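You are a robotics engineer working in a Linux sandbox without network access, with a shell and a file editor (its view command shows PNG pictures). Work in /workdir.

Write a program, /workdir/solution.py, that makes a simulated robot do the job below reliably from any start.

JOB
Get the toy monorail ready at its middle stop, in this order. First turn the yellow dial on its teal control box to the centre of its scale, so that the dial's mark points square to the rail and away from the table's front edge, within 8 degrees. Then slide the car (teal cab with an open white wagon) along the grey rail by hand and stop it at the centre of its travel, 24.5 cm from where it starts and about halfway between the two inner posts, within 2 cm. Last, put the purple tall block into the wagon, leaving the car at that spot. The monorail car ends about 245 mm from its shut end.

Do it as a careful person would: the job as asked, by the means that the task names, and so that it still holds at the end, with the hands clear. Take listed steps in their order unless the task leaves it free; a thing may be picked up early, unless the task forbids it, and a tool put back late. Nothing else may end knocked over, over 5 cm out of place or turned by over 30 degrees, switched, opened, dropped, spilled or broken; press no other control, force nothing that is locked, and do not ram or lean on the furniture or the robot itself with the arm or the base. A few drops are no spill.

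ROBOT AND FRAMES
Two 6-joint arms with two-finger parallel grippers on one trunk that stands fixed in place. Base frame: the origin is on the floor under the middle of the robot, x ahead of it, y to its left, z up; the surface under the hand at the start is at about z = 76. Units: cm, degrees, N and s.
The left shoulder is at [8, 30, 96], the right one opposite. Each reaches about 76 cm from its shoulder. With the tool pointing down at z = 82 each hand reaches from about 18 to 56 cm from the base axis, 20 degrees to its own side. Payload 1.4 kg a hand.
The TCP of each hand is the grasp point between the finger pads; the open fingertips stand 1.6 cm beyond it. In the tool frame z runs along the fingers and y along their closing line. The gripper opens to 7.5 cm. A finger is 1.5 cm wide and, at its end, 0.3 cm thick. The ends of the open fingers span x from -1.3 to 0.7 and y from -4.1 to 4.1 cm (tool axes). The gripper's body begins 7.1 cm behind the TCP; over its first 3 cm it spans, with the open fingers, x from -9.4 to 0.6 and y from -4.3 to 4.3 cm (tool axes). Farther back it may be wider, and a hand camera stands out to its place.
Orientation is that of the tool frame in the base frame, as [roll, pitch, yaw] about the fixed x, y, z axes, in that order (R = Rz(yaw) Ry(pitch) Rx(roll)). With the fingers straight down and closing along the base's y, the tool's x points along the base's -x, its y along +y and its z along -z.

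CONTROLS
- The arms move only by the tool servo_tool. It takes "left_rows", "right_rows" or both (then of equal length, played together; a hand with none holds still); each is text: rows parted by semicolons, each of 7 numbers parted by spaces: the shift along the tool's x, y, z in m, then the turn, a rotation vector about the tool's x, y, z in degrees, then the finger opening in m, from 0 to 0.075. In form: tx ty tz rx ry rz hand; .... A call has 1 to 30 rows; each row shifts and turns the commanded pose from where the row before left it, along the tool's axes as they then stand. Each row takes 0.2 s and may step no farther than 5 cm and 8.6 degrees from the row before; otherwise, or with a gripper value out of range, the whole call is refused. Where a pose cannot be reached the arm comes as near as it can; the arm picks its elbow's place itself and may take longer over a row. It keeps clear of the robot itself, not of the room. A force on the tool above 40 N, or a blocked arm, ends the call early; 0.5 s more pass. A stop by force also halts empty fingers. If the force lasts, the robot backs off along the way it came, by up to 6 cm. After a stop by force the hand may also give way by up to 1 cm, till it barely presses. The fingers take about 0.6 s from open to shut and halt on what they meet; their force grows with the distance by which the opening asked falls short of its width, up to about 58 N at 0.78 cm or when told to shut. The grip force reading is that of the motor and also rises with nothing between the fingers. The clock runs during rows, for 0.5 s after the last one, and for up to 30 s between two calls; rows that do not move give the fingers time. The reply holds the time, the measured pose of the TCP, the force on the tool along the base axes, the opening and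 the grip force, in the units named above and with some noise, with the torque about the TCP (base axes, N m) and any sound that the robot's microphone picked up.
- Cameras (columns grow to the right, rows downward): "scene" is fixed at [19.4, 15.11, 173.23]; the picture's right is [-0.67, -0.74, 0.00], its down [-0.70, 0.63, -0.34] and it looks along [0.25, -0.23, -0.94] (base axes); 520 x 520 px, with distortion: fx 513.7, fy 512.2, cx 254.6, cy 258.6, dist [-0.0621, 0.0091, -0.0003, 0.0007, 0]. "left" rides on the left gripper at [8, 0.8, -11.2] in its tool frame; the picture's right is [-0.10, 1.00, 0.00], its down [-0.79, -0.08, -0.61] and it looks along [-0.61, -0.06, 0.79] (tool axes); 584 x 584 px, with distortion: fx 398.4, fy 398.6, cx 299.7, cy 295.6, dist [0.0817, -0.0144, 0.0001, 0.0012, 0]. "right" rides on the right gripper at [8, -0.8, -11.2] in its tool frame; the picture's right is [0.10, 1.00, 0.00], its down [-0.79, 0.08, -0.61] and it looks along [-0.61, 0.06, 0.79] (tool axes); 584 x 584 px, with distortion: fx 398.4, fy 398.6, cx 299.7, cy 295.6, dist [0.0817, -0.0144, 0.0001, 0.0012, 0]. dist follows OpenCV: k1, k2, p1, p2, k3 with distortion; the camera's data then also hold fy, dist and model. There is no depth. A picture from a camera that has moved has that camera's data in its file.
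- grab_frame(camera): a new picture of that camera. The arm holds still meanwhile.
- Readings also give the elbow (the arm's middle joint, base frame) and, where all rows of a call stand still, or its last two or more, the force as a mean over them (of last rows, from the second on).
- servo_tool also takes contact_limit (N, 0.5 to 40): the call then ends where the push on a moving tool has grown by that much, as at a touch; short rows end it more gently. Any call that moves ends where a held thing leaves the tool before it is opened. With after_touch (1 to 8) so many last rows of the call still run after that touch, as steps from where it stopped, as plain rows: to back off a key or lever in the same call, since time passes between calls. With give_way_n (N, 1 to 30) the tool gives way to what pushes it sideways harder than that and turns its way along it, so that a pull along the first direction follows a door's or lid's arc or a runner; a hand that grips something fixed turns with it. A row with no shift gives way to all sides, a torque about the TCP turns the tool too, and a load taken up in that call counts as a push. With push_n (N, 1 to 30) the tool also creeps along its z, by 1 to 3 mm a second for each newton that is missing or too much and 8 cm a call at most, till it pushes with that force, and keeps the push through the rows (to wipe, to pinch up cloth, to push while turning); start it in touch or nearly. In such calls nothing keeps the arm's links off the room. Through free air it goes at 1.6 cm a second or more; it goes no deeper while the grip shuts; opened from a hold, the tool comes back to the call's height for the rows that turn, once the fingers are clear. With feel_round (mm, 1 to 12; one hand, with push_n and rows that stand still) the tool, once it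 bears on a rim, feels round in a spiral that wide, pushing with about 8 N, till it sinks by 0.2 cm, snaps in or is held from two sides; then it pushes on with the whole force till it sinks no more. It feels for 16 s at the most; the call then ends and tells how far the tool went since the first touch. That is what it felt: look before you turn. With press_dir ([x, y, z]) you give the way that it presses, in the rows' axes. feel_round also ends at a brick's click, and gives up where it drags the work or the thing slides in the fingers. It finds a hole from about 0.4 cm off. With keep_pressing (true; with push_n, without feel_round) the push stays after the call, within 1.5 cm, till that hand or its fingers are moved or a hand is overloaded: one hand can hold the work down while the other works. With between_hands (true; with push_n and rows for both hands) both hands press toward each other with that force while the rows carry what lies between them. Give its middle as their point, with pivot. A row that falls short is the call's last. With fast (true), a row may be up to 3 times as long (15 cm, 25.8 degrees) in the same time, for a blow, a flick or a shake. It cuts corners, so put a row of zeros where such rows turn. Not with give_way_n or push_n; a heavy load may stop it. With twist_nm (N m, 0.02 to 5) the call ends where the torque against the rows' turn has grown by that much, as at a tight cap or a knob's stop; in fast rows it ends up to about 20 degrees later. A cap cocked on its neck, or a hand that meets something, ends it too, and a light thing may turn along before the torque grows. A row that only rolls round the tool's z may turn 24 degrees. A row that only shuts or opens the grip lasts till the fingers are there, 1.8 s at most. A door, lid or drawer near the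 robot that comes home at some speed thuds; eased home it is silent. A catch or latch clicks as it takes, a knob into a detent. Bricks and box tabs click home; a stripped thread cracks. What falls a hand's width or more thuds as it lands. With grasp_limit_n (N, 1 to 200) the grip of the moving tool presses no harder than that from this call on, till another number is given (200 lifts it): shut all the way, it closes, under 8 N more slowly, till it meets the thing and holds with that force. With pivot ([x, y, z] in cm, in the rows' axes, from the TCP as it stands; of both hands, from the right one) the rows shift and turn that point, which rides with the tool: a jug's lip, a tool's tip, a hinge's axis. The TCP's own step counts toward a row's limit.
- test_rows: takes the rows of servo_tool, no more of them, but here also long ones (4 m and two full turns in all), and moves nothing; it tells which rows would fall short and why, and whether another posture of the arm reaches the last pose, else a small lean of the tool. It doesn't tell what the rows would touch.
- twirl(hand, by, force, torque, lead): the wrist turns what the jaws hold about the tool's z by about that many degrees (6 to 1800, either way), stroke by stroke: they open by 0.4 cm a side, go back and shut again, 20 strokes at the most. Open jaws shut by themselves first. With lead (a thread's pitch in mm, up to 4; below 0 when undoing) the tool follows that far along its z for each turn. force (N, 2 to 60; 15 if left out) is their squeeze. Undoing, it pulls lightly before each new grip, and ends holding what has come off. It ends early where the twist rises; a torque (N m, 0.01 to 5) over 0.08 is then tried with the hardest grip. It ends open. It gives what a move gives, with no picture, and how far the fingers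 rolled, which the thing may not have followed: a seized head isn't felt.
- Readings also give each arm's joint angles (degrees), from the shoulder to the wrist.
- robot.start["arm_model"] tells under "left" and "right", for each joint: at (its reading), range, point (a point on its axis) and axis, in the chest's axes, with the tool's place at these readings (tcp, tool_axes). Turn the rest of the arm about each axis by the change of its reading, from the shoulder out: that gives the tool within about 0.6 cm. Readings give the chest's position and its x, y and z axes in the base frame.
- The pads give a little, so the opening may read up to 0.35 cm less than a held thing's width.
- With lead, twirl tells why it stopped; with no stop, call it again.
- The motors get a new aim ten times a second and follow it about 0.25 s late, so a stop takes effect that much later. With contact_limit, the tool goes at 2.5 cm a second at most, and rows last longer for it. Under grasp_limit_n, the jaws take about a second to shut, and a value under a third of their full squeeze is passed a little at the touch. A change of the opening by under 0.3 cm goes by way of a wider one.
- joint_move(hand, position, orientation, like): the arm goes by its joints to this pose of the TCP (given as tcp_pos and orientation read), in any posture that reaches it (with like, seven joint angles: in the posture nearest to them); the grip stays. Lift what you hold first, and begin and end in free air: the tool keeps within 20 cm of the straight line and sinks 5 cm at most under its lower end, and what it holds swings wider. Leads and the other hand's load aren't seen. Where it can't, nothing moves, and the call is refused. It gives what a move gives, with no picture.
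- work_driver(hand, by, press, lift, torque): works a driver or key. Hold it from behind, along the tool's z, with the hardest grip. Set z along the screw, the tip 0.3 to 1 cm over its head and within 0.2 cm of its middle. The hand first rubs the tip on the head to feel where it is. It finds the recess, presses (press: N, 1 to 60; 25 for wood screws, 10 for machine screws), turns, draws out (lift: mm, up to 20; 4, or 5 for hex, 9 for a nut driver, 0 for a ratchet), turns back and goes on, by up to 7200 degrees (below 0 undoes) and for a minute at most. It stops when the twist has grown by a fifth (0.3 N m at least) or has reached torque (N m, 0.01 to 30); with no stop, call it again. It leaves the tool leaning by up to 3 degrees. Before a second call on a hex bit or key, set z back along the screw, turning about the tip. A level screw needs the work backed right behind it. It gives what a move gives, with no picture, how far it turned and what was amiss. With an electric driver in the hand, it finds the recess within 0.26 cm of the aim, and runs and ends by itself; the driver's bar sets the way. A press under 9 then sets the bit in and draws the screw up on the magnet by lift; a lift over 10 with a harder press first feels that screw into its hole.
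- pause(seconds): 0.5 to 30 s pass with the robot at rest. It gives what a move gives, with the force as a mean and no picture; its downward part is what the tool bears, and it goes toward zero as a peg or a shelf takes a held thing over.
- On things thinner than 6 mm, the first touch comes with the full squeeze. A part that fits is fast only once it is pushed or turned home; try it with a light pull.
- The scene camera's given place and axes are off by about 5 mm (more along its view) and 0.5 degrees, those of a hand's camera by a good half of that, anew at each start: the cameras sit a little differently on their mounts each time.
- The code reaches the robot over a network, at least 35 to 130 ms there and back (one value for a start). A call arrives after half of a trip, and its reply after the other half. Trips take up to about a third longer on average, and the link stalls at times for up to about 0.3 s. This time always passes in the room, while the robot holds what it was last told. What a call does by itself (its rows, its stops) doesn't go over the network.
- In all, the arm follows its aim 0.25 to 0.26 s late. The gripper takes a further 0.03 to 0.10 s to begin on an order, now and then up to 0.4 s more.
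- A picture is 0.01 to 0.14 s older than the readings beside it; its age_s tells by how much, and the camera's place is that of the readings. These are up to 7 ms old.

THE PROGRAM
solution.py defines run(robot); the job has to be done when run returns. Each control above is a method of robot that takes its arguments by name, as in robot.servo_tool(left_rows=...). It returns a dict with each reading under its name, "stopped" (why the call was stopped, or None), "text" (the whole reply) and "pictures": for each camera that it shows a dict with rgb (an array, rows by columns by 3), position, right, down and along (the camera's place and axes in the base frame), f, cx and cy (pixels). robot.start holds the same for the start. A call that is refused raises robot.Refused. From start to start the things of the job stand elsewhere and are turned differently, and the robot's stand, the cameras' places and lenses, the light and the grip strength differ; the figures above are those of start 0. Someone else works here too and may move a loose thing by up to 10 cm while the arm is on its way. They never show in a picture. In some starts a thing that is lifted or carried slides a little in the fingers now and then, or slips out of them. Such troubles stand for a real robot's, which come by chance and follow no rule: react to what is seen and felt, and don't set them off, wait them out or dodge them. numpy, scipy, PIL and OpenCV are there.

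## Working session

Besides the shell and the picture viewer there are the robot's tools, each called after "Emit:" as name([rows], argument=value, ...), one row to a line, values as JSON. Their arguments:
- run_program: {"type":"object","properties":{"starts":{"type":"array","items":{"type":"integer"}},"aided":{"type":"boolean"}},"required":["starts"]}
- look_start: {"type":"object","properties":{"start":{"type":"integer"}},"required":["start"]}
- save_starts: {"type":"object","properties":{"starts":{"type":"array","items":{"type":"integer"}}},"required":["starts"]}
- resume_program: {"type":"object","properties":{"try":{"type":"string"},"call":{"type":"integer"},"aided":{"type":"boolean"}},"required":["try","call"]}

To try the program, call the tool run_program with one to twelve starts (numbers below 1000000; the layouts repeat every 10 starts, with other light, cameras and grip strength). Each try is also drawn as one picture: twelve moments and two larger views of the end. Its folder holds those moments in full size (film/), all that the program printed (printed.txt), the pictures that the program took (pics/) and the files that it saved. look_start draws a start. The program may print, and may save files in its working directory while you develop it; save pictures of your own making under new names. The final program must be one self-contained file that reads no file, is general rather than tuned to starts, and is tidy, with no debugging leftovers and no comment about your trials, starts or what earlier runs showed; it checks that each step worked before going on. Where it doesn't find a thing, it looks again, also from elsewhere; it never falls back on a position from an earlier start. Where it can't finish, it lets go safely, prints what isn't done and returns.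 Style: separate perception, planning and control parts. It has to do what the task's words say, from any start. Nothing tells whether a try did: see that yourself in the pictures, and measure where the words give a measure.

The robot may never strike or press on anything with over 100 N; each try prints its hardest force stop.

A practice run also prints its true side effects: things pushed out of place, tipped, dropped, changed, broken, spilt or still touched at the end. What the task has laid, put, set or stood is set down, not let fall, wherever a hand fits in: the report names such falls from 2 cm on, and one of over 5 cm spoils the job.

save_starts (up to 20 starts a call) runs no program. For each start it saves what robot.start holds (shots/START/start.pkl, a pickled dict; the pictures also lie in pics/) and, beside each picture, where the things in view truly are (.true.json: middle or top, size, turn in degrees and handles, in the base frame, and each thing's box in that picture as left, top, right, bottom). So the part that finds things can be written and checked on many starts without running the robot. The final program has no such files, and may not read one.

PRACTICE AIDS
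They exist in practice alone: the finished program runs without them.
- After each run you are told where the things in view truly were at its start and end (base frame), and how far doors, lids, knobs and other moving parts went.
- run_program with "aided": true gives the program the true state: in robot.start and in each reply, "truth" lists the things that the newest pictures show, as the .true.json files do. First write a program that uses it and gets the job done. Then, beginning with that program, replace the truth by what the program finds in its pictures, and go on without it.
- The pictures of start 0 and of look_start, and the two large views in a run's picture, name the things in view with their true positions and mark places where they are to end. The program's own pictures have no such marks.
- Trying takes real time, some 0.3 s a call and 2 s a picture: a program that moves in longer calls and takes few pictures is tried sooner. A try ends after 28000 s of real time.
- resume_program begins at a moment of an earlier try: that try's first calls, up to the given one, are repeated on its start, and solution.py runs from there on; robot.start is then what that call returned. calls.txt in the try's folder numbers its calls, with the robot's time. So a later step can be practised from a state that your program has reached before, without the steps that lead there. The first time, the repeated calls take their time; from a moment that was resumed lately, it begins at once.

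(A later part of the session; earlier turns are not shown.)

```bash
cd /workdir && cat dev/parts/5_job.py dev/rec.py dev/ed.py dev/util.py
```

```text
# ---------------------------------------------------------------------------------------------------
# The job's steps
# ---------------------------------------------------------------------------------------------------

def required(value, complaint):
    if value is None:
        raise Setback(complaint)
    return value


class Job:
    def __init__(self, robot):
        self.robot = robot
        self.arms = [Arm(robot, "left"), Arm(robot, "right")]
        self.site = None
        self.held = self.taken_from = None

    def scene(self):
        return View(self.robot.grab_frame(camera="scene")["pictures"]["scene"])

    def make_room(self, working=None):
        for arm in self.arms:
            if arm is not working:
                arm.park()

    def persist(self, step, tries):
        """Repeats a step, which checks its own result, till it passes."""
        for attempt in range(1, tries + 1):
            try:
                return step()
            except (Setback, self.robot.Refused) as setback:
                print(f"{step.__name__}, attempt {attempt}: {setback}")
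        raise Unfinished

    def survey(self):
        self.make_room()
        self.site = Site(required(find_monorail(self.scene()), "the monorail is not in sight"))

    # The dial

    def sight_dial(self, arm):
        """Corrects the arm by the control box and gives the dial's angle."""
        view = arm.look()
        box = find_near(view, BOX_SHAPE, self.site.rail)
        if box.match < 0.7:
            raise Setback("the control box is not in sight")
        arm.relocate(box.pose, self.site.rail)
        return read_dial(view, box.pose)

    def centre_dial(self):
        arm, grip = required(plan_dial_grip(self.arms, self.site), "the dial is out of reach")
        lookout = shifted(grip, 6 * UP)
        arm.set_fingers(FULLY_OPEN)
        self.make_room(arm)
        arm.travel(shifted(lookout, UP))
        self.sight_dial(arm)
        for turns in range(5):
            arm.settle(lookout, within=0.4)
            angle = required(self.sight_dial(arm), "the dial's mark is not in sight")
            if abs(angle) < (DIAL_AIM if turns < 3 else DIAL_TOLERANCE - 2):
                print(f"The dial stands {angle:.1f} degrees from the centre of its scale.")
                return
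            self.turn_dial(arm, grip, angle)
        raise Setback("the dial does not stay at its centre")

    def turn_dial(self, arm, grip, angle):
        axis = self.site.rail[:3, 3]
        start = swung(grip, axis, angle / 2)
        arm.set_fingers(DIAL_OPENING)
        arm.move(shifted(start, 3 * UP))
        arm.lower(start)
        arm.set_fingers(0, DIAL_SQUEEZE)
        if abs(arm.width - 2 * DIAL_RADIUS) > 0.6:
            raise Setback("the fingers missed the dial")
        arm.move(*(swung(arm.pose, axis, -part * angle) for part in np.linspace(0, 1, 3 + int(abs(angle) / 3))[1:]))
        arm.set_fingers(FULLY_OPEN)
        arm.move(shifted(arm.pose, 3 * UP))

    # The car

    def sight_car(self, arm, moved=False):
        """Corrects the arm by the car or, along the rail if the car may have moved, the car by the arm."""
        car = find_near(arm.look(), CAR_SHAPE, self.site.car)
        if car.match < 0.6:
            raise Setback("the car is not in sight")
        if moved:
            wall = (WAGON[0][0], 0, WAGON[1][2])
            self.site.travel = to_local(self.site.rail, to_world(car.pose, wall))[0] - wall[0]
        arm.relocate(car.pose, self.site.car)

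    def survey_car(self):
        """Measures the car's travel from above; if the car is hidden there, the hand's measure stands."""
        self.make_room()
        view = self.scene()
        cab = find_cab(view, self.site.rail)
        if cab is not None:
            self.site.travel = to_local(self.site.rail, cab)[0] - np.mean(CAB, 0)[0]
        return view

    def slide_car(self):
        for strokes in range(5):
            self.survey_car()
            if abs(self.site.travel - GOAL_TRAVEL) < (TRAVEL_AIM if strokes < 2 else TRAVEL_TOLERANCE - 0.5):
                print(f"The car stands {self.site.travel:.1f} cm from its shut end.")
                return
            self.push_car()
        raise Setback("the car does not stay at its stop")

    def push_car(self):
        site = self.site
        forward, stops = site.travel < GOAL_TRAVEL, plan_stops(site.travel)
        way = site.rail[:3, 0] * (1 if forward else -1)
        arms = sorted(self.arms, key=lambda arm: plan_push(arm, site, GOAL_TRAVEL, forward) is None)
        arm = required(next((arm for arm in arms if plan_push(arm, site, site.travel, forward, 1.2) is not None), None),
                       "the car is out of reach")
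        start = plan_push(arm, site, site.travel, forward, 1.2)
        arm.set_fingers(FULLY_OPEN)
        arm.travel(shifted(start, 5 * UP) @ make_pose((0, 0, -2)))
        self.sight_car(arm)
        arm.set_fingers(0.1)
        arm.settle(shifted(start, 2.5 * UP), within=0.3)
        self.sight_car(arm)
        arm.lower(start)
        gap = 0.5
        for stop in stops:
            pose = plan_push(arm, site, stop, forward, gap)
            if pose is None:
                break
            arm.move(pose, gently=True)
            site.travel = stop + (arm.pose - pose)[:3, 3] @ site.rail[:3, 0]
            expected = site.travel
            self.sight_car(arm, moved=True)
            lead = (site.travel - expected) * (1 if forward else -1)
            if lead < -1:
                raise Setback("the car did not follow the fingers")
            gap = np.clip(gap + lead, 0, 1.5)
        arm.move(shifted(arm.pose, -way))

    # The block

    def in_wagon(self, block):
        return box_distance(to_local(self.site.car, [block.pose[:3, 3]]), [WAGON_HOLD])[0] < 0.5

    def carrier(self):
        """The arm that is nearest to the wagon."""
        wagon = to_world(self.site.car, np.mean(WAGON, 0))
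        return min(self.arms, key=lambda arm: np.linalg.norm(arm.kinematics.points[0] - wagon))

    def sight_block(self, arm):
        return measure_block(arm.look(), self.site.rail, self.site.travel)

    def seek_block(self, arm):
        """Looks where the scene camera sees the block, then over the table along the rail."""
        spotted = spot_block(self.survey_car(), self.site.rail, self.site.travel)
        places = [spotted.pose[:3, 3]] if spotted else []
        places += list(to_world(self.site.car, [(x, y, 1.5) for y in (9, -2) for x in (13, 28, -2, -17)]))
        arm.set_fingers(FULLY_OPEN)
        for place in places:
            lookout = plan_lookout(arm, place)
            if lookout is not None:
                arm.travel(lookout)
                block = self.sight_block(arm)
                if block:
                    return block
        raise Setback("the purple block is not in sight")

    def pick_block(self, arm, block):
        """Follows the block till it stands still between the fingers, and lifts it."""
        for _ in range(4):
            grip, held = required(plan_pick(arm, self.site, block), "the block is out of reach")
            arm.travel(shifted(grip, 5 * UP))
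            planned, block = block, required(self.sight_block(arm), "the block is no longer there")
            if np.linalg.norm((block.pose - planned.pose)[:2, 3]) < 1.5:
                break
        grip, held = required(plan_pick(arm, self.site, block), "the block is out of reach")
        arm.set_fingers(held.shape.size[1] + PICK_PLAY)
        arm.move(shifted(grip, 4 * UP))
        arm.lower(grip)
        arm.set_fingers(0, BLOCK_SQUEEZE)
        if abs(arm.width - held.shape.size[1]) > 0.5:
            arm.set_fingers(held.shape.size[1] + PICK_PLAY)
            raise Setback("the fingers missed the block")
        self.held, self.taken_from, arm.carrying = held, grip, True
        arm.move(shifted(grip, 4 * UP))

    def sight_load(self, arm):
        """Measures how the block lies in the fingers."""
        view = arm.look()
        view.clear[:] = True
        block = fit(view, self.held.shape, arm.pose @ self.held.pose, SLACK_HELD)
        if block.match > 0.7:
            self.held = Sighting(block.shape, np.linalg.inv(arm.pose) @ block.pose, block.match)

    def place_block(self, arm):
        site = self.site
        self.sight_load(arm)
        rotation = required(plan_seat(arm, site, self.held), "the wagon is out of reach")
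        above = shifted(seat_pose(site, rotation, self.held), 4 * UP)
        before = shifted(above, 7 * site.rail[:3, 1])
        arm.move(before, above)
        for height in (3.0, 2.2):
            self.sight_car(arm)
            self.sight_load(arm)
            arm.settle(shifted(seat_pose(site, rotation, self.held), height * UP), gently=True)
        arm.lower(seat_pose(site, rotation, self.held))
        self.sight_car(arm)
        self.sight_load(arm)
        arm.carrying = False
        arm.set_fingers(arm.width + RELEASE_PLAY)
        arm.move(shifted(arm.pose, 3.5 * UP), gently=True)

    def load_block(self):
        arm = self.carrier()
        if not arm.carrying:
            block = self.seek_block(arm)
            if self.in_wagon(block):
                return
            self.pick_block(arm, block)
        self.place_block(arm)
        arm.set_fingers(FULLY_OPEN)
        self.sight_car(arm, moved=True)
        if not self.in_wagon(required(self.sight_block(arm), "the block is not in sight")):
            raise Setback("the block is not in the wagon")
        self.survey_car()
        print(f"The block is in the wagon, and the car {self.site.travel:.1f} cm from its shut end.")


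def run(robot):
    job = Job(robot)
    steps = [(job.survey, 3, "finding the monorail"), (job.centre_dial, 3, "centring the dial"),
             (job.slide_car, 3, "sliding the car to its stop"), (job.load_block, 6, "loading the block")]
    try:
        while steps:
            job.persist(*steps[0][:2])
            steps.pop(0)
    except Unfinished:
        print("Not done:", ", ".join(name for _, _, name in steps))


import pickle as _pk, time as _tm
class _Rec:
    def __init__(s,r): s._r=r; s.start=r.start; s.Refused=r.Refused; s.log=[('start',{},r.start)]
    def __getattr__(s,n):
        def f(**k):
            try: o=getattr(s._r,n)(**k)
            except s.Refused as e: s.log.append((n,k,str(e))); raise
            s.log.append((n,k,o)); return o
        return f
_run=run
def run(robot):
    r=_Rec(robot)
    try: _run(r)
    finally: _pk.dump(r.log,open('log.pkl','wb')); print('cpu',round(_tm.process_time()))
import re
def sub(path,old,new):
    s=open(path).read();assert s.count(old)==1,(s.count(old),old[:60]);open(path,'w').write(s.replace(old,new))
def between(path,a,b,new):
    s=open(path).read();i=s.index(a);j=s.index(b,i) if b else len(s);open(path,'w').write(s[:i]+new+s[j:])
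H,P,PL,C,J=['/workdir/dev/parts/'+n+'.py' for n in('1_head','2_perception','3_planning','4_control','5_job')]
import pickle,json,numpy as np,cv2
from scipy.spatial.transform import Rotation as Rot
def load(s): return pickle.load(open(f'/workdir/shots/{s}/start.pkl','rb'))
def truth(s,c='scene'): return json.load(open(f'/workdir/shots/{s}/pics/000_{c}.true.json'))['things']
def camR(p):
    R=np.array([p['right'],p['down'],p['along']],float).T
    u,_,v=np.linalg.svd(R); return u@v
def proj(p,X,R=None,pos=None):
    R=camR(p) if R is None else R
    pos=np.array(p['position']) if pos is None else pos
    q=(np.asarray(X,float)-pos)@R
    x=q[...,0]/q[...,2];y=q[...,1]/q[...,2]
    k1,k2,p1,p2,k3=p['dist'];r=x*x+y*y;g=1+k1*r+k2*r*r
    return np.stack([p['f']*(x*g+2*p1*x*y+p2*(r+2*x*x))+p['cx'],p['fy']*(y*g+p1*(r+2*y*y)+2*p2*x*y)+p['cy']],-1)
def frame(s):
    t=truth(s)
    d=[x for x in t if x['name']=='monorail speed dial'][0]; c=[x for x in t if x['name']=='monorail car'][0]
    u=np.array(c['axis'],float);u/=np.linalg.norm(u)
    R=np.array([u,np.cross([0,0,1],u),[0,0,1]]).T
    return np.array(d['pivot'][:2]+[76.]),R
```

Emit:
run_program(starts=[5,0])

```text
start 5: the program ran to its end; ended at 121 s after 101 calls; force stops 0; side effects: none; picture: runs/006_start5/film.png
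truly, at the start (base frame, cm): monorail speed dial middle [47.0, 10.0, 81.4], turned to -40.0 degrees (shut -60.0, open 60.0); monorail car middle [47.0, 25.3, 83.1], slid to 0.0 (shut 0.0, open 49.0); 30 mm tall block middle [36.2, 49.7, 77.5], turned -106.0 degrees; monorail wagon top [47.0, 22.4, 83.4], turned -90.0 degrees; 47 mm gear middle [36.0, -30.0, 76.4], turned -180.0 degrees; 50 mm tall block middle [32.4, 25.7, 77.5], turned -163.0 degrees; 30 mm tall block middle [49.0, -30.0, 77.5], turned -100.0 degrees; 30 mm tall block middle [47.0, -24.0, 77.5], turned -92.0 degrees; 40 mm axle middle [32.2, 34.5, 76.3], turned 29.0 degrees; 28 mm wheel middle [33.6, 39.8, 76.7], turned -77.0 degrees; 30 mm building block middle [33.0, -20.0, 76.8], turned -180.0 degrees; 40 mm tall block middle [32.3, 19.2, 77.5], turned 153.0 degrees; 30 mm tall block middle [49.0, -18.0, 77.5], turned -84.0 degrees; 30 mm tall block middle [47.0, -12.0, 77.5], turned -76.0 degrees; 40 mm tall block middle [57.0, 20.0, 77.5], turned -110.0 degrees; 27 mm gear middle [36.0, -10.0, 76.4], turned -180.0 degrees
truly, at the end (base frame, cm): monorail speed dial middle [47.0, 10.0, 81.4], turned to -0.3 degrees (shut -60.0, open 60.0); monorail car middle [47.0, 51.1, 83.1], slid to 25.79 (shut 0.0, open 49.0); 30 mm tall block middle [47.2, 48.1, 84.9], turned 179.0 degrees; monorail wagon top [47.0, 48.2, 83.4], turned -90.0 degrees; 28 mm wheel middle [33.6, 39.8, 76.7], turned -77.0 degrees; 40 mm axle middle [32.2, 34.5, 76.3], turned 29.0 degrees; 47 mm gear middle [36.0, -30.0, 76.4], turned -180.0 degrees; 44 mm wheel middle [32.5, 69.8, 76.7], turned 106.0 degrees; 50 mm tall block middle [32.4, 25.7, 77.5], turned -163.0 degrees; 30 mm building block middle [33.0,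 -20.0, 76.8], turned -180.0 degrees; 40 mm tall block middle [32.3, 19.2, 77.5], turned 153.0 degrees; 30 mm tall block middle [49.0, -30.0, 77.5], turned -100.0 degrees; 30 mm tall block middle [47.0, -24.0, 77.5], turned -92.0 degrees; 30 mm tall block middle [56.0, 52.0, 77.5], turned -80.0 degrees
truly, parts that move: monorail speed dial turns from -60 (shut) to 60 (open) degrees: -40 at the start, -40 to -0.3 on the way, -0.3 at the end; monorail car slides from 0 (shut) to 490 (open) mm: 0 at the start, 0 to 257.9 on the way, 257.9 at the end; colour sorter sort button slides from 0 (shut) to 3 (open) mm: -0 at the start, -0 to -0 on the way, -0 at the end; colour sorter switch turns from 0 (shut) to 50 (open) degrees: -0 at the start, -0 to -0 on the way, -0 at the end; model lift crank turns from 0 (shut) to 360 (open) degrees: -0 at the start, -0 to -0 on the way, -0 at the end; model lift cage slides from 0 (shut) to 280 (open) mm: -0 at the start, -0 to -0 on the way, -0 at the end; air tipper valve lever turns from -30 (shut) to 30 (open) degrees: 0 at the start, 0 to 0 on the way, 0 at the end; air tipper vent button slides from 0 (shut) to 3 (open) mm: -0 at the start, -0 to -0 on the way, -0 at the end
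The dial stands 0.1 degrees from the centre of its scale.
The car stands 25.0 cm from its shut end.
The block is in the wagon, and the car 25.6 cm from its shut end.
cpu 6

start 0: the program ran to its end; ended at 125 s after 102 calls; force stops 0; side effects: none; picture: runs/006_start0/film.png
truly, at the start (base frame, cm): monorail speed dial middle [40.3, -19.1, 81.4], turned to -40.0 degrees (shut -60.0, open 60.0); monorail car middle [51.1, -8.3, 83.1], slid to 0.0 (shut 0.0, open 49.0); 30 mm tall block middle [55.9, 16.8, 77.5], turned 118.0 degrees; monorail wagon top [49.1, -10.3, 83.4], turned -135.0 degrees; 40 mm tall block middle [52.9, -24.9, 77.5], turned -155.0 degrees; colour sorter switch middle [37.4, -47.9, 80.4], turned to -0.0 degrees (shut 0.0, open 50.0); 30 mm tall block middle [23.2, -40.4, 77.5], turned -121.0 degrees; 27 mm gear middle [18.4, -25.5, 76.4], turned 135.0 degrees; 40 mm tall block middle [34.9, -7.9, 77.5], turned 108.0 degrees; monorail cord middle [61.1, -41.4, 77.7]; model lift crank middle [66.0, -30.1, 82.2], turned to -0.0 degrees (shut 0.0, open 360.0); 30 mm tall block middle [20.4, -46.1, 77.5], turned -129.0 degrees; 50 mm tall block middle [39.6, -3.4, 77.5], turned 152.0 degrees; colour sorter sort button middle [30.2, -56.4, 79.6], slid to -0.0 (shut 0.0, open 0.3); 28 mm wheel middle [50.3, 5.7, 76.7], turned -122.0 degrees; 40 mm axle middle [45.6, 2.9, 76.3], turned -16.0 degrees
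truly, at the end (base frame, cm): monorail speed dial middle [40.3, -19.1, 81.4], turned to -1.7 degrees (shut -60.0, open 60.0); monorail car middle [68.5, 9.1, 83.1], slid to 24.56 (shut 0.0, open 49.0); 30 mm tall block middle [66.4, 7.3, 84.9], turned 51.0 degrees; monorail wagon top [66.4, 7.0, 83.4], turned -135.0 degrees; 30 mm tall block middle [14.7, -48.9, 77.5], turned -137.0 degrees; 30 mm tall block middle [20.4, -46.1, 77.5], turned -129.0 degrees; 30 mm tall block middle [11.9, -54.6, 77.5], turned -145.0 degrees; 30 mm tall block middle [23.2, -40.4, 77.5], turned -121.0 degrees; colour sorter sort button middle [30.2, -56.4, 79.6], slid to -0.0 (shut 0.0, open 0.3); colour sorter switch middle [37.4, -47.9, 80.4], turned to -0.0 degrees (shut 0.0, open 50.0); 27 mm gear middle [18.4, -25.5, 76.4], turned 135.0 degrees; colour sorter fork middle [43.7, -62.1, 84.5], slid to 0.0 (shut -8.0, open 8.0); gearbox rig output gear middle [12.1, -90.6, 85.0], turned to 0.0 degrees (shut 0.0, open 360.0); colour sorter cord middle [46.7, -76.9, 79.8]
truly, parts that move: monorail speed dial turns from -60 (shut) to 60 (open) degrees: -40 at the start, -40.4 to -1.7 on the way, -1.7 at the end; monorail car slides from 0 (shut) to 490 (open) mm: 0 at the start, 0 to 245.6 on the way, 245.6 at the end; colour sorter switch turns from 0 (shut) to 50 (open) degrees: -0 at the start, -0 to -0 on the way, -0 at the end; model lift crank turns from 0 (shut) to 360 (open) degrees: -0 at the start, -0 to -0 on the way, -0 at the end; colour sorter sort button slides from 0 (shut) to 3 (open) mm: -0 at the start, -0 to -0 on the way, -0 at the end; colour sorter fork slides from -80 (shut) to 80 (open) mm: 0 at the start, 0 to 0 on the way, 0 at the end; test table second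 drawer slides from 0 (shut) to 330 (open) mm: 0 at the start, 0 to 0 on the way, 0 at the end; air tipper vent button slides from 0 (shut) to 3 (open) mm: -0 at the start, -0 to -0 on the way, -0 at the end
The dial stands 0.9 degrees from the centre of its scale.
The car stands 24.3 cm from its shut end.
The block is in the wagon, and the car 24.4 cm from its shut end.
cpu 7
```

View /workdir/runs/006_start5/film.png

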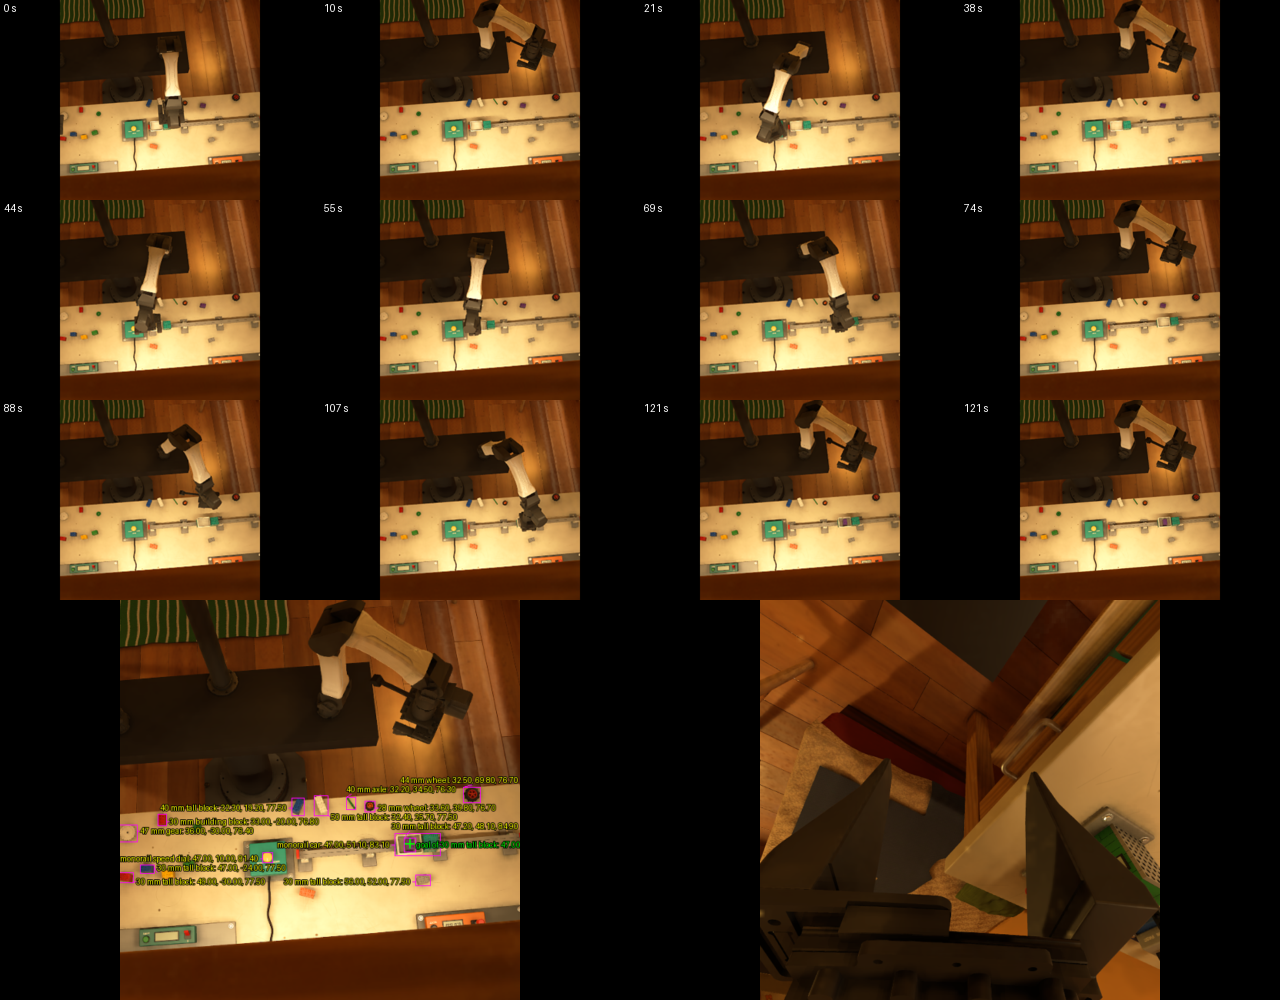

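```bash
cd /workdir && ls runs/006_start5 runs/006_start5/pics runs/006_start5/film && cut -c1-150 runs/006_start5/calls.txt | head -30
```

```text
runs/006_start5:
calls.txt
film
film.png
log.pkl
pics
printed.txt
solution.py

runs/006_start5/film:
00_0s.png
01_10s.png
02_21s.png
03_38s.png
04_44s.png
05_55s.png
06_69s.png
07_74s.png
08_88s.png
09_107s.png
10_121s.png
11_121s.png

runs/006_start5/pics:
000_left.json
000_left.png
000_right.json
000_right.png
000_scene.json
000_scene.png
008_scene.json
008_scene.png
013_left.json
013_left.png
015_left.json
015_left.png
030_left.json
030_left.png
035_scene.json
035_scene.png
039_left.json
039_left.png
044_left.json
044_left.png
050_left.json
050_left.png
052_left.json
052_left.png
054_left.json
054_left.png
057_left.json
057_left.png
059_left.json
059_left.png
061_left.json
061_left.png
067_scene.json
067_scene.png
068_scene.json
068_scene.png
072_left.json
072_left.png
078_left.json
078_left.png
089_left.json
089_left.png
091_left.json
091_left.png
092_left.json
092_left.png
096_left.json
096_left.png
097_left.json
097_left.png
107_left.json
107_left.png
108_left.json
108_left.png
113_left.json
113_left.png
114_left.json
114_left.png
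119_scene.json
119_scene.png
1 0.9 s servo_tool
2 4.0 s servo_tool
3 4.8 s servo_tool
4 5.8 s servo_tool
5 8.9 s servo_tool
6 9.7 s servo_tool
7 9.8 s grab_frame
8 14.0 s servo_tool
9 14.8 s servo_tool
10 15.6 s servo_tool
11 15.6 s grab_frame
12 16.8 s servo_tool
13 16.8 s grab_frame
14 18.3 s servo_tool
15 19.4 s servo_tool
16 20.7 s servo_tool
17 21.7 s servo_tool
18 22.6 s servo_tool
19 23.3 s servo_tool
20 25.7 s servo_tool
21 29.3 s servo_tool
22 30.9 s servo_tool
23 31.8 s servo_tool
24 33.0 s servo_tool
25 33.1 s grab_frame
26 34.1 s servo_tool
27 38.1 s servo_tool
28 38.9 s servo_tool
29 38.9 s grab_frame
30 43.4 s servo_tool
```

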